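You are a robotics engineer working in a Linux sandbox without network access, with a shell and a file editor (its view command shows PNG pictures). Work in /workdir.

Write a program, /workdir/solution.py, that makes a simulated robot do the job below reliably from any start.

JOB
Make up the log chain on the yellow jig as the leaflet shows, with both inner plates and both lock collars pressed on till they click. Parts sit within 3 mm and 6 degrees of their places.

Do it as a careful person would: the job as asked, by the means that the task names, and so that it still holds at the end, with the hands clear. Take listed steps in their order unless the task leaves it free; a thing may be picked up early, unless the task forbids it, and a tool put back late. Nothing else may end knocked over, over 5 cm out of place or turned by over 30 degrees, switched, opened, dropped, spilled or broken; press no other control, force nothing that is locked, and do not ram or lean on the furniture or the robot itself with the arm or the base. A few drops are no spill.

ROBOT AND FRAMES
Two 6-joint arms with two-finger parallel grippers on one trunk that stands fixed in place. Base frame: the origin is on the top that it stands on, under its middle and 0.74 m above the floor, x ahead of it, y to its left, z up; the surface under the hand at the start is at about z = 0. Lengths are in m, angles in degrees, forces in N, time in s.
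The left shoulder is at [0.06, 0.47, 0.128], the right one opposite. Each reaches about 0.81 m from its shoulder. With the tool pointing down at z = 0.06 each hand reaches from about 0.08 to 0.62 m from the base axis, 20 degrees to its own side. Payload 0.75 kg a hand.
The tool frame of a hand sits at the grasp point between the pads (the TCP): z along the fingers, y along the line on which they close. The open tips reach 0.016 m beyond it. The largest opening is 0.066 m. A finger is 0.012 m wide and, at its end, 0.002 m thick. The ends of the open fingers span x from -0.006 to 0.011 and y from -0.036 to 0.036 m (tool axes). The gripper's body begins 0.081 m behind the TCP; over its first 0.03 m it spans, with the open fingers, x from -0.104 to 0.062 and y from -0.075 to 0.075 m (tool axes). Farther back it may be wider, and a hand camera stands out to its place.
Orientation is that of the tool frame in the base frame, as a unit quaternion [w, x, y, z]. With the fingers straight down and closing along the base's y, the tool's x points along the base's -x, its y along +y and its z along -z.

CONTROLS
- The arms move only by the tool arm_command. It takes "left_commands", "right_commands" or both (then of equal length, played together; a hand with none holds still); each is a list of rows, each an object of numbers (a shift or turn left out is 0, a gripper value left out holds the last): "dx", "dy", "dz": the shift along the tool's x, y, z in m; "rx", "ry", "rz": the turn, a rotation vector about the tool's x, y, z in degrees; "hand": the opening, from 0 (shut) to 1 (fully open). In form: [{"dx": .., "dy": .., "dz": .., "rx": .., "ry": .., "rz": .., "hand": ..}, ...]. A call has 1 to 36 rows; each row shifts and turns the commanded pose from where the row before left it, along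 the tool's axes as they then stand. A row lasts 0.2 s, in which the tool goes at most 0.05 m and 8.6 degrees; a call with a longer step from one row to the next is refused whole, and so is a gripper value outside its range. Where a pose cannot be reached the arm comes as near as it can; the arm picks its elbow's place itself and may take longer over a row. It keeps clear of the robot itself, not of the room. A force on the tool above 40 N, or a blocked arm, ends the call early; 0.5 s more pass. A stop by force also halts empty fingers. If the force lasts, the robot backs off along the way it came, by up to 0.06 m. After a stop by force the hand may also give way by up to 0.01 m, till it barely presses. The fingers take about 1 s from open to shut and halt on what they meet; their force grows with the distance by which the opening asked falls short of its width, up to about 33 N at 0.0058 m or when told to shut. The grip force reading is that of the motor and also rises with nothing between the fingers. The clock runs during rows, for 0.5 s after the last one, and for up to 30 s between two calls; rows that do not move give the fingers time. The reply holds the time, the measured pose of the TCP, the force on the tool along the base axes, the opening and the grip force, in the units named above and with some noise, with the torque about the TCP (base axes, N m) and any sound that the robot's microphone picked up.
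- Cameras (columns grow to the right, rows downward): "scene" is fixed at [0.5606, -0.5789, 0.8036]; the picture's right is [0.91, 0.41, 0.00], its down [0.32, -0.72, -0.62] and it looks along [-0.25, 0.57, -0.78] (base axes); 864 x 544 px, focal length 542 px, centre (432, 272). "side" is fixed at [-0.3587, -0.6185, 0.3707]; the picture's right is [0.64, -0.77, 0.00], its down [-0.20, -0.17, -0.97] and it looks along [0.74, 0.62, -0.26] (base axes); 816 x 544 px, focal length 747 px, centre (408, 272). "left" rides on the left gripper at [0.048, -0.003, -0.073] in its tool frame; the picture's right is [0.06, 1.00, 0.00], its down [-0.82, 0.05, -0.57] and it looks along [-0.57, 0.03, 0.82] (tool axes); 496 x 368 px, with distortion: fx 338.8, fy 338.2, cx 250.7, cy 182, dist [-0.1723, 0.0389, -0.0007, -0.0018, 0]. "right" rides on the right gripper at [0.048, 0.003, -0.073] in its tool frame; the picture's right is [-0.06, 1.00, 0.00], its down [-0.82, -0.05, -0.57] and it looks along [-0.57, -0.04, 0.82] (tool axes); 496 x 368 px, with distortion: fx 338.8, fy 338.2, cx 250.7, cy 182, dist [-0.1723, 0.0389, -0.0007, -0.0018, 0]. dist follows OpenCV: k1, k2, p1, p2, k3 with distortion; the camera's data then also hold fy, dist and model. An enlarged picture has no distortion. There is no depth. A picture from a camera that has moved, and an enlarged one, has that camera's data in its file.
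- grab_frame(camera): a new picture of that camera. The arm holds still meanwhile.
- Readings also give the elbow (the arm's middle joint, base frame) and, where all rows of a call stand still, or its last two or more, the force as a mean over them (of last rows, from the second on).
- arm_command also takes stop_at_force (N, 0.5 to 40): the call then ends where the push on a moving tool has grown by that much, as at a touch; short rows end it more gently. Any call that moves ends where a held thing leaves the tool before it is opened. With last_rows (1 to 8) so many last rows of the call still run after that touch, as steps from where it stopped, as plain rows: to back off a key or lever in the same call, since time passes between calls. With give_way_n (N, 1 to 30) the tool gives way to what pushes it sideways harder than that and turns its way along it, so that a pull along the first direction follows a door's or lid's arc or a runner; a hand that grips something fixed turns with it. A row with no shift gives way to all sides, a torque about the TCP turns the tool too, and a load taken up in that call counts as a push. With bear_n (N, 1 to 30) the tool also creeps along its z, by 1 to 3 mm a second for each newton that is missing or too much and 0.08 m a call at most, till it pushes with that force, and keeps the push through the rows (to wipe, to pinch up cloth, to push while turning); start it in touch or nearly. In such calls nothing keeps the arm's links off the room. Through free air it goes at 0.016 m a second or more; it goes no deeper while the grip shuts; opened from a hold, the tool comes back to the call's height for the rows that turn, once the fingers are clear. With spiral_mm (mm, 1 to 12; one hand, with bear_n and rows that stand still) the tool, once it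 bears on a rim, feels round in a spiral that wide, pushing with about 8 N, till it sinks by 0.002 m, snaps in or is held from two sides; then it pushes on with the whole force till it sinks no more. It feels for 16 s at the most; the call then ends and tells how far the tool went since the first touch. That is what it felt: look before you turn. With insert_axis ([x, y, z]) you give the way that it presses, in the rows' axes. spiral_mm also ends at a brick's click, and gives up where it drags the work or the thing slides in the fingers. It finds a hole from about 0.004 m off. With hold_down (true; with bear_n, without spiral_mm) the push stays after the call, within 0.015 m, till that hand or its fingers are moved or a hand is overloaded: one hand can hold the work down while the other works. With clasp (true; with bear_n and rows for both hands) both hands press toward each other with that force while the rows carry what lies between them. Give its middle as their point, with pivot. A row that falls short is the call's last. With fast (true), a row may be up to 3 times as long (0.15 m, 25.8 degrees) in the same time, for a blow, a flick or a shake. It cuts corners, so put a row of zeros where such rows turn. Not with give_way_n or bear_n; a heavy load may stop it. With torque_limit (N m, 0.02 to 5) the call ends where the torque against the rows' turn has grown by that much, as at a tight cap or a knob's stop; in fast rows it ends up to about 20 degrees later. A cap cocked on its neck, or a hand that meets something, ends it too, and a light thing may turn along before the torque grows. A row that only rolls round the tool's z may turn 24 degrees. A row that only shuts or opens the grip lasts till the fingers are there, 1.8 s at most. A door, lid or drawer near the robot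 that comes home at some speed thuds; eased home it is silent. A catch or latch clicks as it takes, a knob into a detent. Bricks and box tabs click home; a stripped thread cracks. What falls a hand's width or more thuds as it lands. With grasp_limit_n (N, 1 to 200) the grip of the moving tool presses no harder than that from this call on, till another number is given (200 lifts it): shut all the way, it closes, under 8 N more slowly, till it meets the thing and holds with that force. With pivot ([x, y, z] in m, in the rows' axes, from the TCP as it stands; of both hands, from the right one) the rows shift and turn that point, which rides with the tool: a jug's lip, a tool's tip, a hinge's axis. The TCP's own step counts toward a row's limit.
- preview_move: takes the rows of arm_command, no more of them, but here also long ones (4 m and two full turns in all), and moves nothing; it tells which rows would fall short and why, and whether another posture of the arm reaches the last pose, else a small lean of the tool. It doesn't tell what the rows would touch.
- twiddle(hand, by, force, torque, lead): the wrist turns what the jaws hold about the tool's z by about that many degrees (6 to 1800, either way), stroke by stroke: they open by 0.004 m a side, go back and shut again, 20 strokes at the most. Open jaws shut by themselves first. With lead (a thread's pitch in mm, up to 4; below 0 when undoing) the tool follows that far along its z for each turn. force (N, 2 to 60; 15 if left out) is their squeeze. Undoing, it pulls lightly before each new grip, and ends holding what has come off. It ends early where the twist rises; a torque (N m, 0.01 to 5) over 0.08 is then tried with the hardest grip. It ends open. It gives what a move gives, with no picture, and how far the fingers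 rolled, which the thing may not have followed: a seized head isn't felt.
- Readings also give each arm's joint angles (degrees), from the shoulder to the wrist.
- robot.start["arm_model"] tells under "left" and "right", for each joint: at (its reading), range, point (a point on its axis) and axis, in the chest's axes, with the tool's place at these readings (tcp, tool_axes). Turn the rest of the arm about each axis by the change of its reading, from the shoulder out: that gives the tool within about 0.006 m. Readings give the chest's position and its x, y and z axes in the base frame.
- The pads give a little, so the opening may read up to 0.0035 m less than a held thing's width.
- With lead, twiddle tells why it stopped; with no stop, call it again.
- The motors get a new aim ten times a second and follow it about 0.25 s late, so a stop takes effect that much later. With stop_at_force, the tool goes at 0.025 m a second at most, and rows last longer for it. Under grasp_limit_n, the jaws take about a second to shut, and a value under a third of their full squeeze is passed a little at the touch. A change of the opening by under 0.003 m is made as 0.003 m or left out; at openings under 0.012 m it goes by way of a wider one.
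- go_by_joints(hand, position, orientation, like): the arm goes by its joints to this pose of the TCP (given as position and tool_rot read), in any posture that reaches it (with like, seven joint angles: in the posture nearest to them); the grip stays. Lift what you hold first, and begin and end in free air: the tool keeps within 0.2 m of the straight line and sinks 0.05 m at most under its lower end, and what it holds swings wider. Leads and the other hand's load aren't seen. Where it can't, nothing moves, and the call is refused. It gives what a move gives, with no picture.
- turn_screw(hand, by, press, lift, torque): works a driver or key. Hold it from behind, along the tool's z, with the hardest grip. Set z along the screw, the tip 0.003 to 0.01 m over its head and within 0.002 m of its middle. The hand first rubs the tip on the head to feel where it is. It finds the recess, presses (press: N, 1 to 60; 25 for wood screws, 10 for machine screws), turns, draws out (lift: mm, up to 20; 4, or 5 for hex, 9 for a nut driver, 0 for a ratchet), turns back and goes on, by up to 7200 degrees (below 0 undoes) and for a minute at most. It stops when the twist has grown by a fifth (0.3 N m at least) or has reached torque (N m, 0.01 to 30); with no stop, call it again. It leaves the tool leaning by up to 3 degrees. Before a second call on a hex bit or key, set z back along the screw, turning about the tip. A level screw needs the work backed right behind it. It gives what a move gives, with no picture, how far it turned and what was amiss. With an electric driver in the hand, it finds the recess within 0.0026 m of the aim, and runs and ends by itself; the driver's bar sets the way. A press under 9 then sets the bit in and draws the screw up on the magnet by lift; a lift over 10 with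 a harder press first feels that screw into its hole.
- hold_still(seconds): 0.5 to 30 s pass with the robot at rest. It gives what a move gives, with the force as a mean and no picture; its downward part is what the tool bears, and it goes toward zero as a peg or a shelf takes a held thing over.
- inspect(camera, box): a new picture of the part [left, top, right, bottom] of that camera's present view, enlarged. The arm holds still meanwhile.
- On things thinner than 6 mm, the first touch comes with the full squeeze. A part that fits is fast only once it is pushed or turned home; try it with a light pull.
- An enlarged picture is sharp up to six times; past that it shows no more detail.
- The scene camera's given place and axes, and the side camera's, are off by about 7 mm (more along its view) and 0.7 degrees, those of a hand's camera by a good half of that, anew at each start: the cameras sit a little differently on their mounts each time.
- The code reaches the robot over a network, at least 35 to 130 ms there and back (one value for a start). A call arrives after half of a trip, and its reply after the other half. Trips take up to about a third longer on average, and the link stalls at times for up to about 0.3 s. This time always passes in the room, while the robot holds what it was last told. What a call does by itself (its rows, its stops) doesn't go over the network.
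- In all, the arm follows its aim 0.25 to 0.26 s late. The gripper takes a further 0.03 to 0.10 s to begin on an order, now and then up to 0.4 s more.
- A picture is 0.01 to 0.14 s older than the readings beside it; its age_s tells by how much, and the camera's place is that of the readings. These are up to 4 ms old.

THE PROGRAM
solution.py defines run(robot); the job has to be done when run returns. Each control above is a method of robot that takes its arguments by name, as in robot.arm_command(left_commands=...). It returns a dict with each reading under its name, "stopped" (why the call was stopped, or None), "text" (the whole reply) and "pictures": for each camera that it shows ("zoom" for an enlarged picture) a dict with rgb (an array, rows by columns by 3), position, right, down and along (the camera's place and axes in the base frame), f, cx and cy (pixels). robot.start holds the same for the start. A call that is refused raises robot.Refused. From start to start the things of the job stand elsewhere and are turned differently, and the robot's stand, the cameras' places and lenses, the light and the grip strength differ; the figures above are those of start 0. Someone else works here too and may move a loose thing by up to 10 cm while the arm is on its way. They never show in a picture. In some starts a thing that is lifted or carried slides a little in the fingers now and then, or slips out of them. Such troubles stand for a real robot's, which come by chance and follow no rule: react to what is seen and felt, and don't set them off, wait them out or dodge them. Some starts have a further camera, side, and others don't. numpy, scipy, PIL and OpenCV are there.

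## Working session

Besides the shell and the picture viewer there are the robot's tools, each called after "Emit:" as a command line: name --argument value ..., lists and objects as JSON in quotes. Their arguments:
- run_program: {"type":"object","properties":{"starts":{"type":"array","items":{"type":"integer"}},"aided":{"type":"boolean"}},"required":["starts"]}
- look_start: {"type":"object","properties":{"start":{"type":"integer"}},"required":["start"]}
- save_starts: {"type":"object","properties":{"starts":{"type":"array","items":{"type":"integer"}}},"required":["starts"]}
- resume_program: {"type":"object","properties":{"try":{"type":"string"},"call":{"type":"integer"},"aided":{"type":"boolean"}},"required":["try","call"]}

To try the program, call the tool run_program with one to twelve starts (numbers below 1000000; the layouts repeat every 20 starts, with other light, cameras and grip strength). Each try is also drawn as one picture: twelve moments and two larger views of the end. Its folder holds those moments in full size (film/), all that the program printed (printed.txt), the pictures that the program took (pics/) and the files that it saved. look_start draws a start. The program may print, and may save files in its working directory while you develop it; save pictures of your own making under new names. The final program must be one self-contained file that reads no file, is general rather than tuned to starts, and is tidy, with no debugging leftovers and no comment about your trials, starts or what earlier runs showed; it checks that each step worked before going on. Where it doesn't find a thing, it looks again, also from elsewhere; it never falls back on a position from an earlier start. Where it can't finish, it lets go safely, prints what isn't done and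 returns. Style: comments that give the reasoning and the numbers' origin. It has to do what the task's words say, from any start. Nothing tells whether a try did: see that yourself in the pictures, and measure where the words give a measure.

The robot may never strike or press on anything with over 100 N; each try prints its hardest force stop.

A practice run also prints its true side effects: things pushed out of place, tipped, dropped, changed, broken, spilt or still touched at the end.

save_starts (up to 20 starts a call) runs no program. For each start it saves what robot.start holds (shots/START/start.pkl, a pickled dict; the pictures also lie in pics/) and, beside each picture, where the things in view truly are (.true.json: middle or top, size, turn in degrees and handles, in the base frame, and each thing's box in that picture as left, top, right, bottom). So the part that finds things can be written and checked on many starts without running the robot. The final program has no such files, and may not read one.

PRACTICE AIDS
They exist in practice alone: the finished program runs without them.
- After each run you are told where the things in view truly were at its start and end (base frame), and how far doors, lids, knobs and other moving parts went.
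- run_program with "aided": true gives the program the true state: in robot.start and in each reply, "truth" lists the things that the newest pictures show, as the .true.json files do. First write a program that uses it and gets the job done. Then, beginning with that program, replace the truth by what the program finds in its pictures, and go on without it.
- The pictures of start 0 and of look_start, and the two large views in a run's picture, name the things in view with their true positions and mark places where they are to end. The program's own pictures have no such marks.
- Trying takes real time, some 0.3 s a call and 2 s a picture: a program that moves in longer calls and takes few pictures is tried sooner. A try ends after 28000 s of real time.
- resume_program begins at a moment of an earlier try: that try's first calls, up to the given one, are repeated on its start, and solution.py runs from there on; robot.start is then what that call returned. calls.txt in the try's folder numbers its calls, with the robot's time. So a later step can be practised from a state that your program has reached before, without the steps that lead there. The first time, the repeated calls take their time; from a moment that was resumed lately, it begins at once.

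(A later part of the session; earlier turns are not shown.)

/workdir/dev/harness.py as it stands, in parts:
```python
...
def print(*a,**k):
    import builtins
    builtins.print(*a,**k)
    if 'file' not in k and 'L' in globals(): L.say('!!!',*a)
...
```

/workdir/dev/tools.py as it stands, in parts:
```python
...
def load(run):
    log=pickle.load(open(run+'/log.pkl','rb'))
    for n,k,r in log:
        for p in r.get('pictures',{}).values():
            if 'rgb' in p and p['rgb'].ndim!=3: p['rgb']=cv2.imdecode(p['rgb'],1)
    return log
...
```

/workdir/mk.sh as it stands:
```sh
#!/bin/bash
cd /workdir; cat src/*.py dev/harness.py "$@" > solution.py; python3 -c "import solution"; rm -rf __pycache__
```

View /workdir/tmp/a.png

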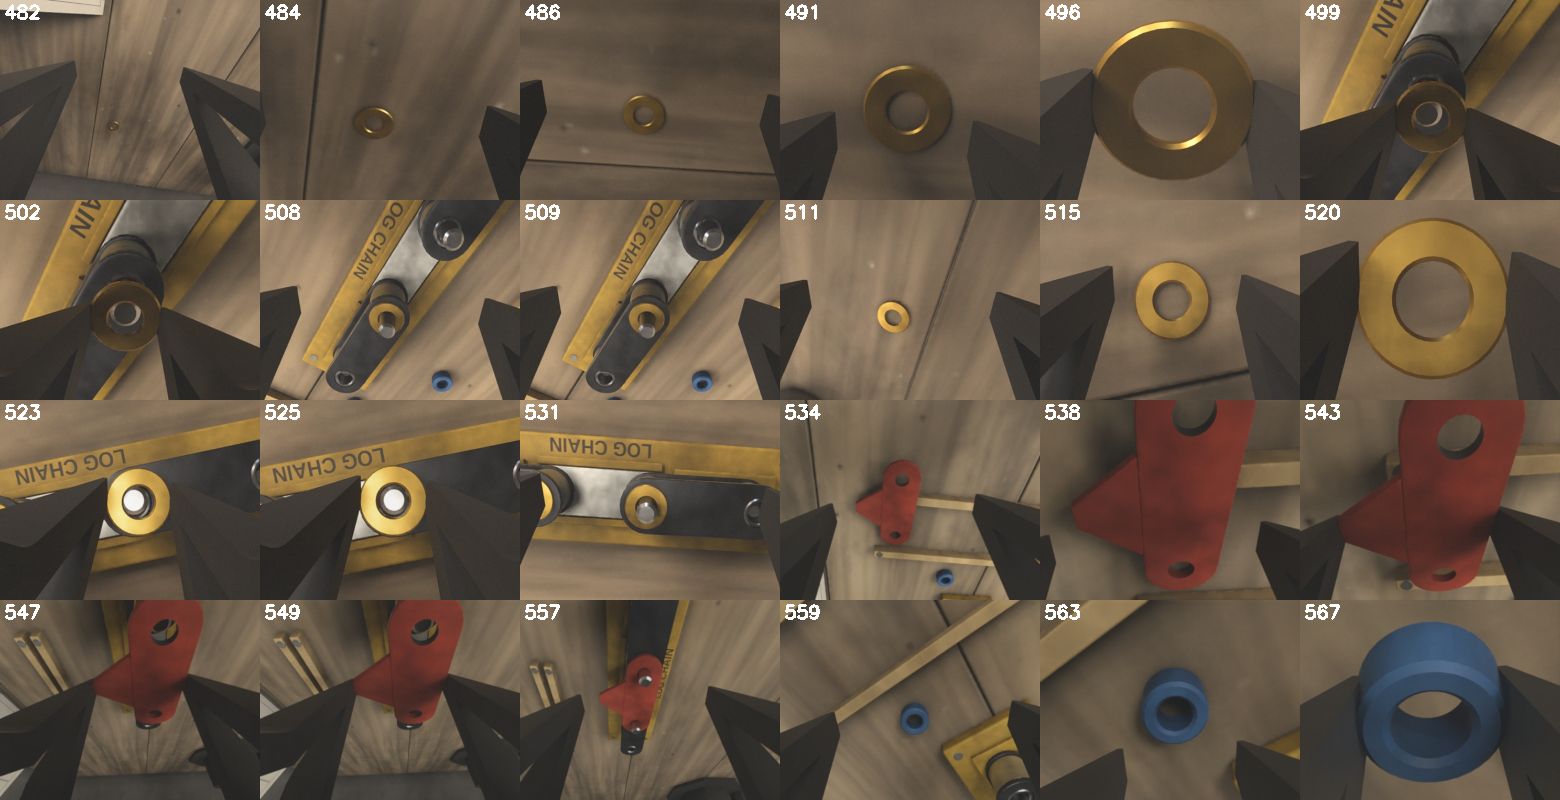

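Emit:
run_program --starts '[734209,81230,400011,912352,57013,268834,650975,333316,120446,845110,29991,507663]'

```text
start 734209: the program ran to its end; ended at 993 s after 631 calls; force stops 0; side effects: none; picture: runs/031_start734209/film.png
truly, at the start (base frame, m): pin link middle [0.532, 0.335, 0.029], turned 83.0 degrees; bush link middle [0.174, 0.314, 0.017], turned -70.0 degrees; chain roller middle [0.182, -0.034, 0.013], turned 25.0 degrees; chain roller middle [0.256, -0.071, 0.013], turned -149.0 degrees; brass shim middle [0.168, 0.128, 0.001], turned 40.0 degrees; bush link middle [0.446, 0.299, 0.017], turned 103.0 degrees; chain roller middle [0.499, -0.082, 0.013], turned -86.0 degrees; chain roller middle [0.461, -0.008, 0.013], turned 5.0 degrees; brass shim middle [0.233, 0.053, 0.001], turned -102.0 degrees; spur plate middle [0.439, -0.202, 0.014], turned -90.0 degrees; inner plate middle [0.257, -0.211, 0.014], turned -73.0 degrees; lock collar middle [0.505, -0.018, 0.006], turned 72.0 degrees; inner plate middle [0.333, -0.213, 0.014], turned -81.0 degrees; lock collar middle [0.429, -0.066, 0.006], turned 37.0 degrees; sanding arbor middle [0.305, -0.38, 0.061], turned -90.0 degrees; pilot drill middle [0.305, -0.44, 0.059], turned 90.0 degrees
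truly, at the end (base frame, m): pin link middle [0.355, 0.024, 0.041], turned 90.0 degrees; bush link middle [0.355, -0.041, 0.033], turned 91.0 degrees; chain roller middle [0.355, -0.008, 0.033], turned -3.0 degrees; chain roller middle [0.355, -0.074, 0.033], turned -147.0 degrees; brass shim middle [0.355, 0.057, 0.052], turned 69.0 degrees; bush link middle [0.355, 0.091, 0.033], turned 90.0 degrees; chain roller middle [0.355, 0.124, 0.033], turned -54.0 degrees; chain roller middle [0.355, 0.057, 0.033], turned 24.0 degrees; brass shim middle [0.355, -0.009, 0.052], turned 40.0 degrees; spur plate middle [0.367, 0.024, 0.055], turned -91.0 degrees; inner plate middle [0.355, 0.091, 0.049], turned -90.0 degrees; lock collar middle [0.355, 0.057, 0.063], turned 86.0 degrees; inner plate middle [0.355, -0.041, 0.049], turned -89.0 degrees; lock collar middle [0.355, -0.009, 0.063], turned 112.0 degrees; pilot drill middle [0.305, -0.44, 0.059], turned 90.0 degrees; thumb screw middle [0.305, -0.49, 0.034], turned 90.0 degrees
pin link: it hasn't gone home
roller: it isn't between the fingers
The chain is made up; both inner plates and both collars have clicked.

start 81230: the program ran to its end; ended at 1120 s after 862 calls; force stops 0; side effects: none; picture: runs/031_start81230/film.png
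truly, at the start (base frame, m): pin link middle [0.24, 0.283, 0.029], turned 4.0 degrees; bush link middle [0.14, 0.116, 0.017], turned 11.0 degrees; chain roller middle [0.216, 0.2, 0.013], turned 56.0 degrees; chain roller middle [0.389, 0.162, 0.013], turned -109.0 degrees; brass shim middle [0.544, 0.224, 0.001], turned 59.0 degrees; bush link middle [0.309, 0.189, 0.017], turned 43.0 degrees; chain roller middle [0.179, 0.032, 0.013], turned -167.0 degrees; chain roller middle [0.402, -0.124, 0.013], turned 171.0 degrees; brass shim middle [0.384, -0.073, 0.012], turned 40.0 degrees; spur plate middle [0.43, -0.261, 0.014], turned -102.0 degrees; inner plate middle [0.166, -0.27, 0.002], turned -71.0 degrees; lock collar middle [0.391, -0.076, 0.006], turned 116.0 degrees; inner plate middle [0.193, -0.147, 0.002], turned -119.0 degrees; lock collar middle [0.377, -0.176, 0.006], turned -49.0 degrees; sanding arbor middle [0.255, -0.43, 0.061], turned -90.0 degrees; leaflet middle [0.589, -0.025, 0.133], turned -90.0 degrees
truly, at the end (base frame, m): pin link middle [0.304, -0.026, 0.041], turned 90.0 degrees; bush link middle [0.305, -0.091, 0.033], turned -90.0 degrees; chain roller middle [0.305, 0.073, 0.033], turned 56.0 degrees; chain roller middle [0.304, 0.008, 0.033], turned -107.0 degrees; brass shim middle [0.305, -0.059, 0.052], turned 42.0 degrees; bush link middle [0.305, 0.041, 0.033], turned 89.0 degrees; chain roller middle [0.305, -0.125, 0.033], turned -120.0 degrees; chain roller middle [0.305, -0.059, 0.033], turned -174.0 degrees; brass shim middle [0.304, 0.008, 0.052], turned -74.0 degrees; spur plate middle [0.317, -0.025, 0.055], turned -90.0 degrees; inner plate middle [0.305, 0.041, 0.049], turned 89.0 degrees; lock collar middle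 [0.305, -0.059, 0.063], turned 131.0 degrees; inner plate middle [0.305, -0.091, 0.049], turned -90.0 degrees; lock collar middle [0.304, 0.007, 0.063], turned -126.0 degrees; pilot drill middle [0.255, -0.49, 0.059], turned 90.0 degrees; sanding arbor middle [0.255, -0.43, 0.061], turned -90.0 degrees
pin link: it hasn't gone home
inner plate: it hasn't gone home
The chain is made up; both inner plates and both collars have clicked.

start 400011: the program ran to its end; ended at 1058 s after 588 calls; force stops 0; side effects: none; picture: runs/031_start400011/film.png
truly, at the start (base frame, m): pin link middle [0.226, 0.222, 0.029], turned 80.0 degrees; bush link middle [0.377, 0.358, 0.017], turned 64.0 degrees; chain roller middle [0.251, 0.134, 0.013], turned 80.0 degrees; chain roller middle [0.142, 0.256, 0.013], turned 31.0 degrees; brass shim middle [0.475, 0.132, 0.01], turned -14.0 degrees; bush link middle [0.457, 0.22, 0.017], turned 19.0 degrees; chain roller middle [0.42, 0.021, 0.013], turned -55.0 degrees; chain roller middle [0.246, 0.015, 0.013], turned -169.0 degrees; brass shim middle [0.352, 0.233, 0.001], turned 137.0 degrees; spur plate middle [0.447, -0.187, 0.013], turned -90.0 degrees; inner plate middle [0.216, -0.199, 0.002], turned -73.0 degrees; lock collar middle [0.506, -0.115, 0.006], turned 150.0 degrees; inner plate middle [0.369, -0.202, 0.014], turned -90.0 degrees; lock collar middle [0.394, -0.324, 0.006], turned -22.0 degrees; sanding arbor middle [0.305, -0.38, 0.061], turned -90.0 degrees; leaflet middle [0.642, 0.029, 0.133], turned -89.0 degrees
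truly, at the end (base frame, m): pin link middle [0.355, 0.025, 0.041], turned 90.0 degrees; bush link middle [0.354, 0.091, 0.033], turned 90.0 degrees; chain roller middle [0.355, 0.124, 0.033], turned 98.0 degrees; chain roller middle [0.354, -0.007, 0.033], turned 122.0 degrees; brass shim middle [0.355, -0.008, 0.052], turned -150.0 degrees; bush link middle [0.355, -0.041, 0.033], turned -89.0 degrees; chain roller middle [0.355, 0.058, 0.033], turned -52.0 degrees; chain roller middle [0.355, -0.074, 0.033], turned 163.0 degrees; brass shim middle [0.355, 0.058, 0.052], turned 121.0 degrees; spur plate middle [0.367, 0.025, 0.055], turned -90.0 degrees; inner plate middle [0.354, 0.091, 0.049], turned -90.0 degrees; lock collar middle [0.354, -0.008, 0.063], turned 163.0 degrees; inner plate middle [0.355, -0.041, 0.049], turned -89.0 degrees; lock collar middle [0.355, 0.058, 0.063], turned 109.0 degrees; pilot drill middle [0.305, -0.44, 0.059], turned 90.0 degrees; thumb screw middle [0.305, -0.49, 0.034], turned 90.0 degrees
lock collar: it isn't between the fingers
The chain is made up; both inner plates and both collars have clicked.

start 912352: the program ran to its end; ended at 983 s after 598 calls; force stops 0; side effects: none; picture: runs/031_start912352/film.png
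truly, at the start (base frame, m): pin link middle [0.223, 0.229, 0.029], turned -8.0 degrees; bush link middle [0.214, -0.023, 0.017], turned 152.0 degrees; chain roller middle [0.404, 0.419, 0.013], turned 45.0 degrees; chain roller middle [0.288, 0.118, 0.013], turned -140.0 degrees; brass shim middle [0.415, 0.26, 0.001], turned 70.0 degrees; bush link middle [0.514, 0.397, 0.017], turned 63.0 degrees; chain roller middle [0.157, -0.199, 0.013], turned -111.0 degrees; chain roller middle [0.432, 0.167, 0.013], turned 176.0 degrees; brass shim middle [0.431, 0.109, 0.001], turned 126.0 degrees; spur plate middle [0.433, -0.159, 0.014], turned -96.0 degrees; inner plate middle [0.304, -0.138, 0.012], turned -90.0 degrees; lock collar middle [0.489, 0.26, 0.006], turned 122.0 degrees; inner plate middle [0.355, -0.16, 0.014], turned -90.0 degrees; lock collar middle [0.434, -0.04, 0.006], turned -19.0 degrees; sanding arbor middle [0.305, -0.33, 0.061], turned -90.0 degrees; pilot drill middle [0.305, -0.39, 0.059], turned 90.0 degrees
truly, at the end (base frame, m): pin link middle [0.355, 0.076, 0.041], turned 91.0 degrees; bush link middle [0.355, 0.01, 0.033], turned -90.0 degrees; chain roller middle [0.354, 0.109, 0.033], turned 16.0 degrees; chain roller middle [0.355, 0.043, 0.033], turned -135.0 degrees; brass shim middle [0.354, 0.109, 0.052], turned 55.0 degrees; bush link middle [0.355, 0.142, 0.033], turned 90.0 degrees; chain roller middle [0.355, -0.023, 0.033], turned 131.0 degrees; chain roller middle [0.355, 0.175, 0.033], turned 177.0 degrees; brass shim middle [0.355, 0.043, 0.052], turned 82.0 degrees; spur plate middle [0.366, 0.076, 0.055], turned -89.0 degrees; inner plate middle [0.355, 0.142, 0.049], turned -90.0 degrees; lock collar middle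 [0.355, 0.043, 0.063], turned 79.0 degrees; inner plate middle [0.355, 0.01, 0.049], turned -90.0 degrees; lock collar middle [0.354, 0.109, 0.063], turned -32.0 degrees; pilot drill middle [0.305, -0.39, 0.059], turned 90.0 degrees; thumb screw middle [0.305, -0.44, 0.034], turned 90.0 degrees
lock collar: it isn't between the fingers
The chain is made up; both inner plates and both collars have clicked.

start 57013: the program ran to its end; ended at 1099 s after 657 calls; force stops 0; side effects: none; picture: runs/031_start57013/film.png
truly, at the start (base frame, m): pin link middle [0.436, 0.324, 0.029], turned 63.0 degrees; bush link middle [0.248, 0.152, 0.017], turned 95.0 degrees; chain roller middle [0.159, 0.082, 0.013], turned 86.0 degrees; chain roller middle [0.212, 0.02, 0.013], turned -59.0 degrees; brass shim middle [0.379, 0.221, 0.001], turned -40.0 degrees; bush link middle [0.125, 0.27, 0.017], turned -88.0 degrees; chain roller middle [0.13, -0.204, 0.013], turned 142.0 degrees; chain roller middle [0.208, -0.068, 0.013], turned -96.0 degrees; brass shim middle [0.272, -0.078, 0.001], turned -81.0 degrees; spur plate middle [0.454, -0.205, 0.014], turned -87.0 degrees; inner plate middle [0.247, -0.233, 0.013], turned -95.0 degrees; lock collar middle [0.421, 0.003, 0.006], turned -17.0 degrees; inner plate middle [0.386, -0.209, 0.014], turned -96.0 degrees; lock collar middle [0.445, -0.06, 0.006], turned 145.0 degrees; sanding arbor middle [0.305, -0.38, 0.061], turned -90.0 degrees; pilot drill middle [0.305, -0.44, 0.059], turned 90.0 degrees
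truly, at the end (base frame, m): pin link middle [0.355, 0.025, 0.041], turned 90.0 degrees; bush link middle [0.355, 0.091, 0.033], turned 90.0 degrees; chain roller middle [0.354, 0.124, 0.033], turned 102.0 degrees; chain roller middle [0.355, -0.074, 0.033], turned -74.0 degrees; brass shim middle [0.355, 0.057, 0.052], turned -55.0 degrees; bush link middle [0.355, -0.041, 0.033], turned 90.0 degrees; chain roller middle [0.355, 0.058, 0.033], turned -51.0 degrees; chain roller middle [0.355, -0.008, 0.033], turned -111.0 degrees; brass shim middle [0.355, -0.008, 0.052], turned -93.0 degrees; spur plate middle [0.367, 0.025, 0.055], turned -90.0 degrees; inner plate middle [0.355, 0.091, 0.049], turned -90.0 degrees; lock collar middle [0.355, 0.058, 0.063], turned -172.0 degrees; inner plate middle [0.355, -0.041, 0.049], turned -90.0 degrees; lock collar middle [0.355, -0.008, 0.063], turned 159.0 degrees; pilot drill middle [0.305, -0.44, 0.059], turned 90.0 degrees; thumb screw middle [0.305, -0.49, 0.034], turned 90.0 degrees
pin link: it hasn't gone home
roller: it isn't between the fingers
shim: it isn't in its place
The chain is made up; both inner plates and both collars have clicked.

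start 268834: the program ran to its end; ended at 1062 s after 685 calls; force stops 0; side effects: none; picture: runs/031_start268834/film.png
truly, at the start (base frame, m): pin link middle [0.205, 0.384, 0.029], turned 133.0 degrees; bush link middle [0.376, 0.385, 0.017], turned 60.0 degrees; chain roller middle [0.117, 0.163, 0.013], turned 54.0 degrees; chain roller middle [0.239, 0.304, 0.013], turned 101.0 degrees; brass shim middle [0.201, -0.003, 0.001], turned 1.0 degrees; bush link middle [0.5, 0.357, 0.017], turned 78.0 degrees; chain roller middle [0.355, 0.126, 0.013], turned -50.0 degrees; chain roller middle [0.337, 0.275, 0.013], turned 75.0 degrees; brass shim middle [0.343, -0.206, 0.007], turned -6.0 degrees; spur plate middle [0.438, -0.171, 0.014], turned -96.0 degrees; inner plate middle [0.176, -0.106, 0.002], turned -82.0 degrees; lock collar middle [0.449, 0.107, 0.006], turned -161.0 degrees; inner plate middle [0.279, -0.156, 0.014], turned -92.0 degrees; lock collar middle [0.303, -0.274, 0.006], turned -170.0 degrees; leaflet middle [0.595, 0.066, 0.133], turned -89.0 degrees; sanding arbor middle [0.255, -0.33, 0.061], turned -90.0 degrees
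truly, at the end (base frame, m): pin link middle [0.305, 0.075, 0.041], turned 90.0 degrees; bush link middle [0.305, 0.141, 0.033], turned 90.0 degrees; chain roller middle [0.304, 0.174, 0.033], turned 21.0 degrees; chain roller middle [0.304, 0.042, 0.033], turned 87.0 degrees; brass shim middle [0.304, 0.042, 0.052], turned 15.0 degrees; bush link middle [0.304, 0.009, 0.033], turned 90.0 degrees; chain roller middle [0.304, -0.024, 0.033], turned 78.0 degrees; chain roller middle [0.304, 0.108, 0.033], turned 58.0 degrees; brass shim middle [0.305, 0.108, 0.052], turned 13.0 degrees; spur plate middle [0.317, 0.075, 0.055], turned -90.0 degrees; inner plate middle [0.304, 0.009, 0.049], turned -90.0 degrees; lock collar middle [0.304, 0.042, 0.063], turned 155.0 degrees; inner plate middle [0.305, 0.141, 0.049], turned -90.0 degrees; lock collar middle [0.305, 0.108, 0.063], turned 55.0 degrees; pilot drill middle [0.255, -0.39, 0.059], turned 90.0 degrees; thumb screw middle [0.255, -0.44, 0.034], turned 90.0 degrees
roller: it isn't in its place
The chain is made up; both inner plates and both collars have clicked.

start 650975: the program ran to its end; ended at 986 s after 586 calls; force stops 0; side effects: none; picture: runs/031_start650975/film.png
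truly, at the start (base frame, m): pin link middle [0.453, 0.38, 0.029], turned 6.0 degrees; bush link middle [0.087, 0.289, 0.017], turned 34.0 degrees; chain roller middle [0.435, 0.145, 0.013], turned -114.0 degrees; chain roller middle [0.284, 0.07, 0.013], turned 75.0 degrees; brass shim middle [0.465, -0.072, 0.001], turned -3.0 degrees; bush link middle [0.226, 0.224, 0.017], turned 76.0 degrees; chain roller middle [0.197, -0.166, 0.013], turned -113.0 degrees; chain roller middle [0.16, 0.116, 0.013], turned -169.0 degrees; brass shim middle [0.461, 0.267, 0.001], turned -23.0 degrees; spur plate middle [0.445, -0.249, 0.014], turned -88.0 degrees; inner plate middle [0.274, -0.204, 0.014], turned -91.0 degrees; lock collar middle [0.376, 0.242, 0.006], turned -158.0 degrees; inner plate middle [0.355, -0.21, 0.014], turned -90.0 degrees; lock collar middle [0.345, -0.224, 0.006], turned 104.0 degrees; sanding arbor middle [0.305, -0.38, 0.061], turned -90.0 degrees; pilot drill middle [0.305, -0.44, 0.059], turned 90.0 degrees
truly, at the end (base frame, m): pin link middle [0.355, 0.025, 0.041], turned 90.0 degrees; bush link middle [0.355, -0.041, 0.033], turned 91.0 degrees; chain roller middle [0.354, 0.124, 0.033], turned -114.0 degrees; chain roller middle [0.354, 0.058, 0.033], turned 77.0 degrees; brass shim middle [0.355, -0.008, 0.052], turned 15.0 degrees; bush link middle [0.355, 0.091, 0.033], turned 90.0 degrees; chain roller middle [0.355, -0.074, 0.033], turned -126.0 degrees; chain roller middle [0.355, -0.008, 0.033], turned -139.0 degrees; brass shim middle [0.355, 0.058, 0.052], turned -54.0 degrees; spur plate middle [0.367, 0.025, 0.055], turned -90.0 degrees; inner plate middle [0.355, -0.041, 0.049], turned -89.0 degrees; lock collar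 middle [0.355, 0.058, 0.063], turned 172.0 degrees; inner plate middle [0.355, 0.091, 0.049], turned -90.0 degrees; lock collar middle [0.355, -0.008, 0.063], turned -33.0 degrees; pilot drill middle [0.305, -0.44, 0.059], turned 90.0 degrees; thumb screw middle [0.305, -0.49, 0.034], turned 90.0 degrees
spur plate: it isn't between the fingers
The chain is made up; both inner plates and both collars have clicked.

start 333316: the program ran to its end; ended at 1047 s after 595 calls; force stops 0; side effects: none; picture: runs/031_start333316/film.png
truly, at the start (base frame, m): pin link middle [0.26, 0.312, 0.029], turned 91.0 degrees; bush link middle [0.148, -0.013, 0.017], turned 31.0 degrees; chain roller middle [0.248, -0.042, 0.013], turned -48.0 degrees; chain roller middle [0.379, 0.238, 0.013], turned 21.0 degrees; brass shim middle [0.476, 0.17, 0.001], turned 5.0 degrees; bush link middle [0.482, 0.298, 0.017], turned 59.0 degrees; chain roller middle [0.198, -0.096, 0.013], turned 145.0 degrees; chain roller middle [0.468, -0.097, 0.013], turned -176.0 degrees; brass shim middle [0.188, 0.136, 0.001], turned 65.0 degrees; spur plate middle [0.534, -0.203, 0.002], turned -96.0 degrees; inner plate middle [0.306, -0.203, 0.014], turned -91.0 degrees; lock collar middle [0.413, 0.147, 0.006], turned 143.0 degrees; inner plate middle [0.381, -0.21, 0.014], turned -95.0 degrees; lock collar middle [0.449, -0.007, 0.006], turned -126.0 degrees; sanding arbor middle [0.305, -0.38, 0.061], turned -90.0 degrees; pilot drill middle [0.305, -0.44, 0.059], turned 90.0 degrees
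truly, at the end (base frame, m): pin link middle [0.355, 0.025, 0.041], turned 90.0 degrees; bush link middle [0.355, -0.041, 0.033], turned 90.0 degrees; chain roller middle [0.355, 0.124, 0.033], turned 25.0 degrees; chain roller middle [0.355, 0.057, 0.033], turned 3.0 degrees; brass shim middle [0.476, 0.17, 0.001], turned 5.0 degrees; bush link middle [0.355, 0.091, 0.033], turned 90.0 degrees; chain roller middle [0.355, -0.075, 0.033], turned 116.0 degrees; chain roller middle [0.355, -0.009, 0.033], turned -159.0 degrees; brass shim middle [0.188, 0.136, 0.001], turned 65.0 degrees; spur plate middle [0.534, -0.203, 0.002], turned -96.0 degrees; inner plate middle [0.355, -0.041, 0.049], turned -90.0 degrees; lock collar middle [0.413, 0.147, 0.006], turned 143.0 degrees; inner plate middle [0.266, -0.004, 0.002], turned -99.0 degrees; lock collar middle [0.449, -0.007, 0.006], turned -126.0 degrees; pilot drill middle [0.305, -0.44, 0.059], turned 90.0 degrees; thumb screw middle [0.305, -0.49, 0.034], turned 90.0 degrees
inner plate: the fingers landed on something, 10 mm too high
inner plate: the fingers landed on something, 10 mm too high
inner plate: the fingers landed on something, 10 mm too high
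inner plate: it isn't where it was
inner plate: the fingers landed on something, 10 mm too high
inner plate: the fingers landed on something, 10 mm too high
inner plate: the fingers landed on something, 10 mm too high
inner plate: it isn't where it was
inner plate: the fingers landed on something, 10 mm too high
inner plate: the fingers landed on something, 10 mm too high
inner plate: the fingers landed on something, 10 mm too high
inner plate: it isn't where it was
inner plate: the fingers landed on something, 10 mm too high
inner plate: the fingers landed on something, 10 mm too high
inner plate: the fingers landed on something, 10 mm too high
inner plate: it isn't where it was
inner plate: the fingers landed on something, 10 mm too high
inner plate: the fingers landed on something, 10 mm too high
inner plate: the fingers landed on something, 10 mm too high
inner plate: it isn't where it was
Giving up: it isn't where it was. Not done: inner plate, shim, spur plate, lock collar.

start 120446: the program ran to its end; ended at 1088 s after 721 calls; force stops 0; side effects: none; picture: runs/031_start120446/film.png
truly, at the start (base frame, m): pin link middle [0.104, 0.093, 0.029], turned -28.0 degrees; bush link middle [0.34, 0.241, 0.017], turned -54.0 degrees; chain roller middle [0.14, -0.079, 0.013], turned -173.0 degrees; chain roller middle [0.204, 0.104, 0.013], turned 71.0 degrees; brass shim middle [0.256, -0.056, 0.001], turned 138.0 degrees; bush link middle [0.112, 0.264, 0.017], turned 175.0 degrees; chain roller middle [0.201, -0.045, 0.013], turned 158.0 degrees; chain roller middle [0.101, -0.135, 0.013], turned -173.0 degrees; brass shim middle [0.138, 0.201, 0.001], turned -44.0 degrees; spur plate middle [0.388, -0.202, 0.014], turned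 -89.0 degrees; inner plate middle [0.217, -0.256, 0.012], turned -118.0 degrees; lock collar middle [0.379, 0.159, 0.006], turned -137.0 degrees; inner plate middle [0.323, -0.209, 0.014], turned -92.0 degrees; lock collar middle [0.466, -0.281, 0.006], turned -86.0 degrees; leaflet middle [0.571, 0.031, 0.133], turned -96.0 degrees; sanding arbor middle [0.255, -0.38, 0.061], turned -90.0 degrees
truly, at the end (base frame, m): pin link middle [0.305, 0.024, 0.041], turned 89.0 degrees; bush link middle [0.305, 0.09, 0.033], turned -90.0 degrees; chain roller middle [0.305, -0.008, 0.033], turned 147.0 degrees; chain roller middle [0.305, 0.057, 0.033], turned 83.0 degrees; brass shim middle [0.304, -0.009, 0.052], turned 15.0 degrees; bush link middle [0.305, -0.042, 0.033], turned -90.0 degrees; chain roller middle [0.305, -0.075, 0.033], turned 155.0 degrees; chain roller middle [0.305, 0.123, 0.033], turned -143.0 degrees; spur plate middle [0.317, 0.024, 0.055], turned -91.0 degrees; inner plate middle [0.305, 0.09, 0.049], turned 90.0 degrees; lock collar middle [0.305, 0.057, 0.063], turned -158.0 degrees; inner plate middle [0.305, -0.042, 0.049], turned -90.0 degrees; lock collar middle [0.304, -0.009, 0.063], turned -35.0 degrees; pilot drill middle [0.255, -0.44, 0.059], turned 90.0 degrees; thumb screw middle [0.255, -0.49, 0.034], turned 90.0 degrees; sanding arbor middle [0.255, -0.38, 0.061], turned -90.0 degrees
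bush link: stopped in row 8 (left hand): the held thing left the tool; the commanded pose is now the measured one
spur plate: stopped in row 4 (right hand): the held thing left the tool; the commanded pose is now the measured one
The chain is made up; both inner plates and both collars have clicked.

start 845110: the program ran to its end; ended at 906 s after 675 calls; force stops 0; side effects: none; picture: runs/031_start845110/film.png
truly, at the start (base frame, m): pin link middle [0.241, 0.283, 0.029], turned 4.0 degrees; bush link middle [0.14, 0.116, 0.017], turned 11.0 degrees; chain roller middle [0.216, 0.2, 0.013], turned 56.0 degrees; chain roller middle [0.389, 0.162, 0.013], turned -109.0 degrees; brass shim middle [0.544, 0.224, 0.001], turned 59.0 degrees; bush link middle [0.309, 0.189, 0.017], turned 43.0 degrees; chain roller middle [0.179, 0.032, 0.013], turned -167.0 degrees; chain roller middle [0.402, -0.124, 0.013], turned 171.0 degrees; brass shim middle [0.384, -0.074, 0.012], turned 40.0 degrees; spur plate middle [0.43, -0.261, 0.014], turned -102.0 degrees; inner plate middle [0.166, -0.27, 0.002], turned -71.0 degrees; lock collar middle [0.391, -0.076, 0.006], turned 116.0 degrees; inner plate middle [0.193, -0.147, 0.002], turned -119.0 degrees; lock collar middle [0.376, -0.176, 0.006], turned -49.0 degrees; leaflet middle [0.589, -0.025, 0.133], turned -90.0 degrees; sanding arbor middle [0.255, -0.43, 0.061], turned -90.0 degrees
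truly, at the end (base frame, m): pin link middle [0.304, -0.026, 0.041], turned 90.0 degrees; bush link middle [0.305, -0.092, 0.033], turned -89.0 degrees; chain roller middle [0.304, 0.074, 0.033], turned 54.0 degrees; chain roller middle [0.304, 0.008, 0.033], turned -121.0 degrees; brass shim middle [0.304, 0.007, 0.052], turned 37.0 degrees; bush link middle [0.304, 0.041, 0.033], turned 89.0 degrees; chain roller middle [0.305, -0.125, 0.033], turned -132.0 degrees; chain roller middle [0.304, -0.059, 0.033], turned 140.0 degrees; brass shim middle [0.305, -0.059, 0.052], turned 107.0 degrees; spur plate middle [0.317, -0.026, 0.055], turned -90.0 degrees; inner plate middle [0.304, 0.041, 0.049], turned 90.0 degrees; lock collar middle [0.304, -0.059, 0.063], turned 130.0 degrees; inner plate middle [0.305, -0.092, 0.049], turned -89.0 degrees; lock collar middle [0.304, 0.007, 0.063], turned 38.0 degrees; pilot drill middle [0.255, -0.49, 0.059], turned 90.0 degrees; sanding arbor middle [0.255, -0.43, 0.061], turned -90.0 degrees
roller: it isn't between the fingers
The chain is made up; both inner plates and both collars have clicked.

start 29991: the program ran to its end; ended at 1012 s after 847 calls; force stops 0; side effects: none; picture: runs/031_start29991/film.png
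truly, at the start (base frame, m): pin link middle [0.227, 0.222, 0.029], turned 80.0 degrees; bush link middle [0.377, 0.358, 0.017], turned 64.0 degrees; chain roller middle [0.251, 0.134, 0.013], turned 80.0 degrees; chain roller middle [0.142, 0.256, 0.013], turned 31.0 degrees; brass shim middle [0.475, 0.132, 0.01], turned -14.0 degrees; bush link middle [0.457, 0.22, 0.017], turned 19.0 degrees; chain roller middle [0.42, 0.02, 0.013], turned -55.0 degrees; chain roller middle [0.246, 0.015, 0.013], turned -169.0 degrees; brass shim middle [0.352, 0.233, 0.001], turned 137.0 degrees; spur plate middle [0.447, -0.188, 0.013], turned -90.0 degrees; inner plate middle [0.216, -0.199, 0.002], turned -73.0 degrees; lock collar middle [0.506, -0.115, 0.006], turned 150.0 degrees; inner plate middle [0.369, -0.202, 0.014], turned -90.0 degrees; lock collar middle [0.394, -0.324, 0.006], turned -22.0 degrees; sanding arbor middle [0.305, -0.38, 0.061], turned -90.0 degrees; leaflet middle [0.642, 0.029, 0.133], turned -89.0 degrees
truly, at the end (base frame, m): pin link middle [0.354, 0.024, 0.041], turned 90.0 degrees; bush link middle [0.354, 0.091, 0.033], turned 89.0 degrees; chain roller middle [0.354, 0.058, 0.033], turned 83.0 degrees; chain roller middle [0.354, 0.123, 0.033], turned 48.0 degrees; brass shim middle [0.354, -0.009, 0.052], turned -30.0 degrees; bush link middle [0.355, -0.041, 0.033], turned -89.0 degrees; chain roller middle [0.354, -0.008, 0.033], turned -67.0 degrees; chain roller middle [0.355, -0.075, 0.033], turned 176.0 degrees; brass shim middle [0.354, 0.057, 0.052], turned 119.0 degrees; spur plate middle [0.367, 0.024, 0.055], turned -90.0 degrees; inner plate middle [0.354, 0.091, 0.049], turned -91.0 degrees; lock collar middle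 [0.354, 0.057, 0.063], turned 166.0 degrees; inner plate middle [0.355, -0.041, 0.049], turned -89.0 degrees; lock collar middle [0.354, -0.009, 0.063], turned -124.0 degrees; pilot drill middle [0.305, -0.44, 0.059], turned 90.0 degrees; thumb screw middle [0.305, -0.49, 0.034], turned 90.0 degrees
inner plate: it isn't in its place
inner plate: it isn't between the fingers
The chain is made up; both inner plates and both collars have clicked.

start 507663: the program ran to its end; ended at 964 s after 618 calls; force stops 0; side effects: none; picture: runs/031_start507663/film.png
truly, at the start (base frame, m): pin link middle [0.047, 0.238, 0.029], turned -172.0 degrees; bush link middle [0.12, -0.032, 0.017], turned 76.0 degrees; chain roller middle [0.437, 0.312, 0.013], turned 41.0 degrees; chain roller middle [0.204, 0.278, 0.013], turned 24.0 degrees; brass shim middle [0.449, 0.389, 0.001], turned -158.0 degrees; bush link middle [0.354, 0.301, 0.017], turned -110.0 degrees; chain roller middle [0.382, 0.169, 0.013], turned -161.0 degrees; chain roller middle [0.226, 0.032, 0.013], turned -130.0 degrees; brass shim middle [0.067, 0.167, 0.001], turned 138.0 degrees; spur plate middle [0.427, -0.183, 0.013], turned -89.0 degrees; inner plate middle [0.199, -0.095, 0.009], turned -89.0 degrees; lock collar middle [0.405, -0.008, 0.006], turned 98.0 degrees; inner plate middle [0.28, -0.2, 0.013], turned -91.0 degrees; lock collar middle [0.345, -0.093, 0.006], turned 173.0 degrees; sanding arbor middle [0.255, -0.33, 0.061], turned -90.0 degrees; leaflet middle [0.596, 0.083, 0.133], turned -91.0 degrees
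truly, at the end (base frame, m): pin link middle [0.305, 0.075, 0.041], turned 89.0 degrees; bush link middle [0.304, 0.009, 0.033], turned -89.0 degrees; chain roller middle [0.304, 0.174, 0.033], turned 17.0 degrees; chain roller middle [0.304, 0.042, 0.033], turned 24.0 degrees; brass shim middle [0.304, 0.042, 0.052], turned 156.0 degrees; bush link middle [0.305, 0.141, 0.033], turned -89.0 degrees; chain roller middle [0.305, 0.108, 0.033], turned -172.0 degrees; chain roller middle [0.305, -0.025, 0.033], turned -145.0 degrees; brass shim middle [0.305, 0.107, 0.052], turned 136.0 degrees; spur plate middle [0.317, 0.075, 0.055], turned -91.0 degrees; inner plate middle [0.305, 0.141, 0.049], turned -89.0 degrees; lock collar middle [0.305, 0.108, 0.063], turned -82.0 degrees; inner plate middle [0.304, 0.009, 0.049], turned 91.0 degrees; lock collar middle [0.304, 0.042, 0.063], turned 172.0 degrees; pilot drill middle [0.255, -0.39, 0.059], turned 90.0 degrees; thumb screw middle [0.255, -0.44, 0.034], turned 90.0 degrees
pin link: it hasn't gone home
inner plate: it isn't between the fingers
The chain is made up; both inner plates and both collars have clicked.
```

View /workdir/runs/031_start333316/film.png

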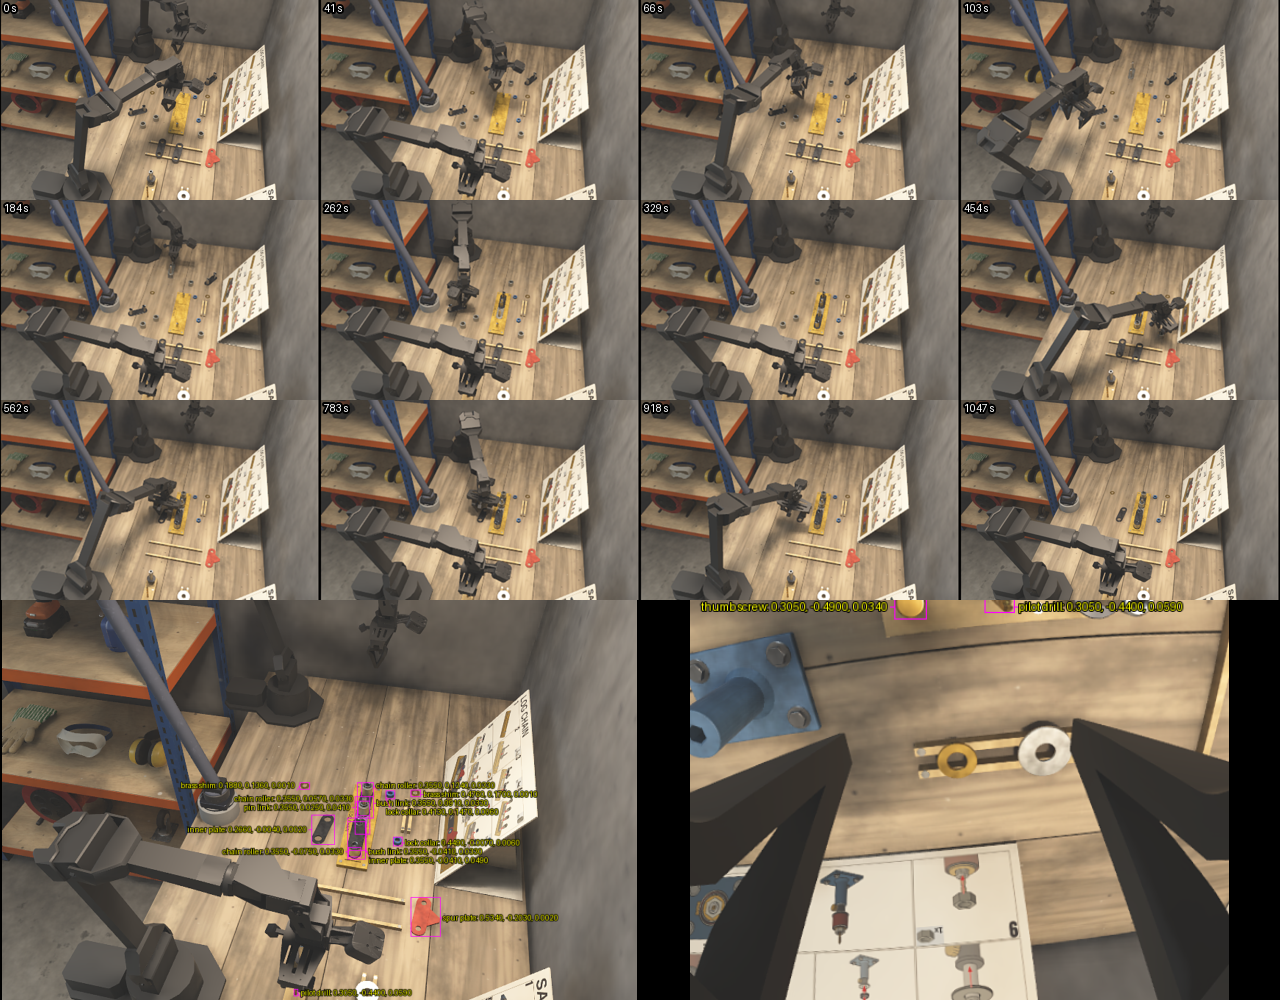

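```bash
cd /workdir; R=runs/031_start333316; ls $R/pics | grep png | tail -70 | tr '\n' ' '; echo; grep -c inspect $R/calls.txt; sed -n '330,440p' $R/calls.txt | awk '{printf "%s:%s:%s ", $1,$2,substr($4,1,3)}'; cat $R/pics/$(ls $R/pics | grep json | tail -1)
```

```text
298_zoom.png 300_zoom.png 306_zoom.png 307_zoom.png 309_zoom.png 313_zoom.png 320_zoom.png 323_zoom.png 327_zoom.png 333_zoom.png 336_zoom.png 340_zoom.png 345_zoom.png 348_zoom.png 350_zoom.png 359_zoom.png 360_zoom.png 362_zoom.png 363_zoom.png 367_zoom.png 372_zoom.png 375_zoom.png 381_zoom.png 388_zoom.png 389_zoom.png 392_zoom.png 402_zoom.png 403_zoom.png 407_zoom.png 411_zoom.png 422_zoom.png 427_zoom.png 433_zoom.png 436_zoom.png 441_zoom.png 444_zoom.png 452_zoom.png 462_zoom.png 467_zoom.png 471_zoom.png 477_zoom.png 480_zoom.png 486_zoom.png 489_zoom.png 495_zoom.png 505_zoom.png 509_zoom.png 512_zoom.png 518_zoom.png 522_zoom.png 528_zoom.png 531_zoom.png 538_zoom.png 550_zoom.png 554_zoom.png 557_zoom.png 564_zoom.png 568_zoom.png 573_zoom.png 577_zoom.png 584_zoom.png 596_zoom.png 600_zoom.png 604_zoom.png 610_zoom.png 614_zoom.png 619_zoom.png 623_zoom.png 630_zoom.png 643_zoom.png 
208
330:488.4:ins 331:490.4:arm 332:491.2:arm 333:492.5:arm 334:494.3:arm 335:494.4:ins 336:497.0:arm 337:499.2:arm 338:499.2:ins 339:502.9:arm 340:506.5:arm 341:510.1:arm 342:513.7:arm 343:513.7:ins 344:515.4:arm 345:516.2:arm 346:516.9:arm 347:518.1:arm 348:519.9:arm 349:521.5:arm 350:521.5:ins 351:521.6:ins 352:523.6:arm 353:525.8:arm 354:525.9:ins 355:529.5:arm 356:531.1:arm 357:531.9:arm 358:532.6:arm 359:533.6:arm 360:534.4:arm 361:536.3:arm 362:538.6:arm 363:538.6:ins 364:538.7:ins 365:541.9:arm 366:544.0:arm 367:546.2:arm 368:546.3:ins 369:548.3:arm 370:549.5:arm 371:551.2:arm 372:551.3:ins 373:554.9:arm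 374:557.1:arm 375:559.0:arm 376:559.8:arm 377:560.6:arm 378:561.7:arm 379:563.3:arm 380:568.1:arm 381:571.9:arm 382:572.0:ins 383:574.6:arm 384:576.8:arm 385:579.0:arm 386:581.1:arm 387:581.2:ins 388:583.4:arm 389:585.4:arm 390:587.8:arm 391:593.8:arm 392:593.8:ins 393:596.4:arm 394:598.6:arm 395:598.6:ins 396:600.8:arm 397:602.8:arm 398:605.2:arm 399:611.2:arm 400:611.3:ins 401:613.9:arm 402:616.1:arm 403:616.1:ins 404:618.3:arm 405:620.5:arm 406:622.5:arm 407:624.8:arm 408:629.3:arm 409:633.3:arm 410:633.3:ins 411:638.4:arm 412:640.6:arm 413:642.8:arm 414:644.5:arm 415:645.3:arm 416:648.7:arm 417:649.9:arm 418:650.6:go_ 419:652.2:arm 420:652.3:ins 421:656.8:arm 422:661.0:arm 423:664.8:arm 424:664.9:ins 425:667.5:arm 426:669.7:arm 427:671.9:arm 428:671.9:ins 429:674.1:arm 430:676.1:arm 431:678.5:arm 432:686.3:arm 433:689.1:arm 434:689.1:ins 435:691.8:arm 436:694.0:arm 437:694.0:ins 438:696.2:arm 439:698.2:arm 440:700.6:arm {"position": [0.2327, -0.0706, 0.1586], "right": [-0.9809, 0.1919, -0.0297], "down": [0.1416, 0.8112, 0.5673], "along": [0.1329, 0.5522, -0.823], "f": 379.5, "cx": 282.3, "cy": 238.2, "age_s": 0.107}
```

```bash
cd /workdir; cat > tmp/m163.py <<'EOF'
import cv2,glob,numpy as np,json
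F=sorted(glob.glob('runs/031_start333316/pics/*_zoom.png'));F=[f for f in F if 385<int(f.split('/')[-1][:3])<515][:24]
ims=[]
for f in F:
    im=cv2.resize(cv2.imread(f),(260,200));cv2.putText(im,f.split('/')[-1][:3],(4,18),0,0.6,(255,255,255),2);ims.append(im);j=json.load(open(f[:-3]+'json'));print(f[-12:-9],j['position'],j['along'])
cv2.imwrite('tmp/a.png',np.vstack([np.hstack(ims[i:i+6]) for i in range(0,24,6)]))
EOF
python3 tmp/m163.py
```

```text
388 [0.3419, -0.1211, 0.2071] [0.1225, 0.5495, -0.8265]
389 [0.3419, -0.1211, 0.2071] [0.1225, 0.5495, -0.8265]
392 [0.3323, -0.0765, 0.1671] [0.3157, 0.491, -0.8119]
402 [0.3711, -0.2912, 0.1735] [0.1241, 0.5462, -0.8284]
403 [0.3711, -0.2912, 0.1735] [0.1241, 0.5462, -0.8284]
407 [0.3764, -0.2489, 0.1154] [0.0652, 0.554, -0.8299]
411 [0.377, -0.25, 0.1185] [0.0603, 0.5501, -0.8329]
422 [0.2964, 0.0738, 0.1646] [-0.0584, -0.5971, -0.8]
427 [0.2829, 0.0331, 0.0977] [-0.0546, -0.5946, -0.8022]
433 [0.2718, -0.091, 0.168] [-0.0102, 0.5554, -0.8315]
436 [0.2822, -0.0516, 0.1001] [-0.019, 0.551, -0.8342]
441 [0.2918, 0.0771, 0.1549] [-0.0676, -0.5886, -0.8056]
444 [0.2821, 0.0243, 0.0981] [-0.0569, -0.5953, -0.8015]
452 [0.2309, -0.0831, 0.1656] [0.3165, 0.4899, -0.8122]
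462 [0.2193, -0.0683, 0.1577] [0.3159, 0.48, -0.8184]
467 [0.2916, 0.0782, 0.1623] [-0.0607, -0.5963, -0.8005]
471 [0.2793, 0.0357, 0.0979] [-0.0524, -0.5967, -0.8008]
477 [0.2963, -0.0871, 0.1668] [-0.2054, 0.5309, -0.8222]
480 [0.2789, -0.0488, 0.0988] [-0.0238, 0.553, -0.8329]
486 [0.2885, 0.0803, 0.1559] [-0.0685, -0.5891, -0.8052]
489 [0.2775, 0.0265, 0.097] [-0.0493, -0.5916, -0.8047]
495 [0.2479, -0.1309, 0.1347] [0.1587, 0.7602, -0.63]
505 [0.1776, -0.0243, 0.1575] [0.5634, 0.1827, -0.8058]
509 [0.2882, 0.0807, 0.1627] [-0.057, -0.5987, -0.7989]
```

View /workdir/tmp/a.png

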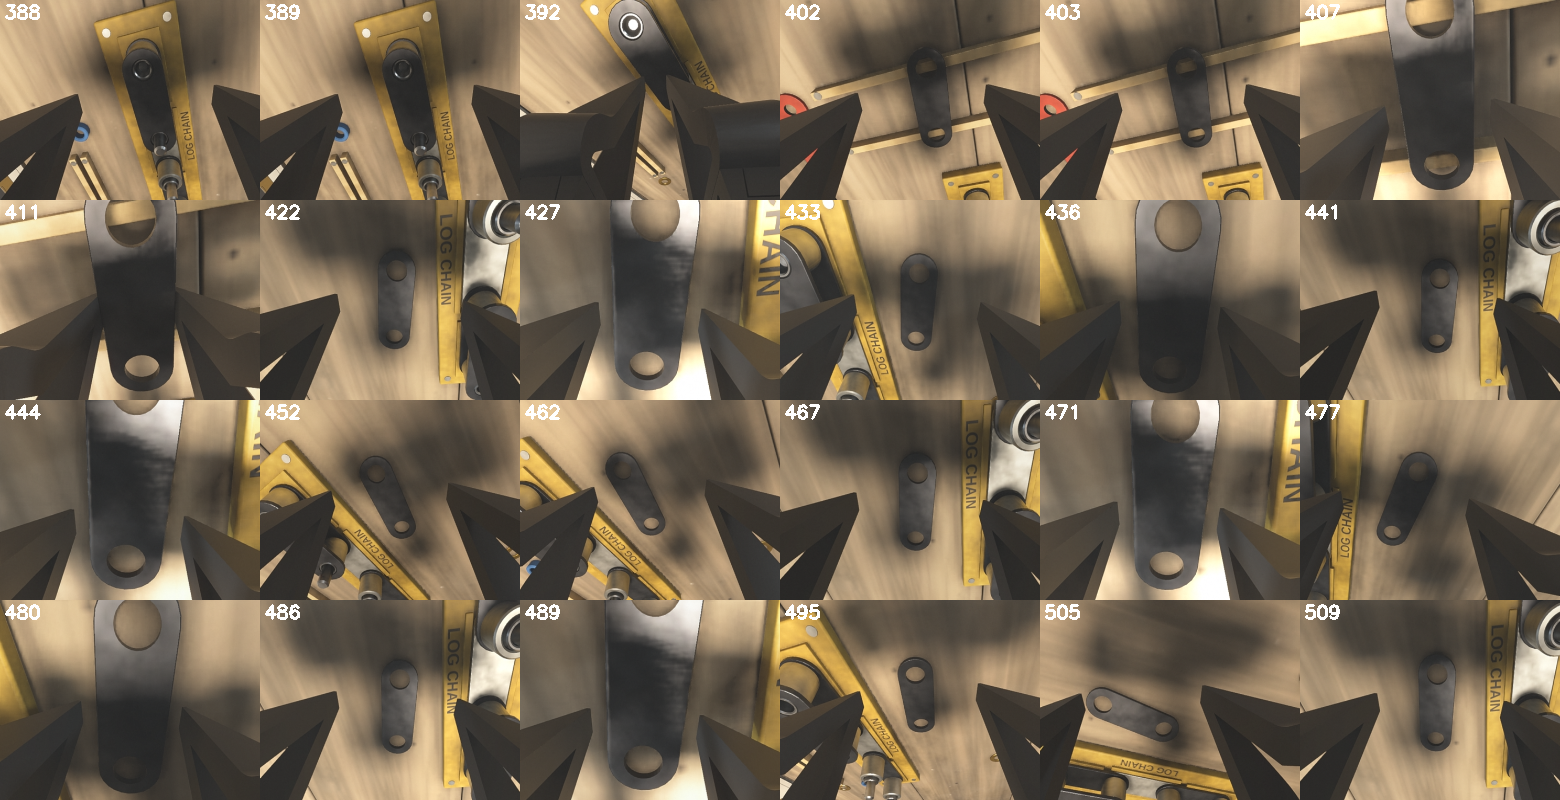

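```bash
cd /workdir; cp solution.py old/final_031.py; ./mk.sh; wc -l solution.py
```

```text
2519 solution.py
```

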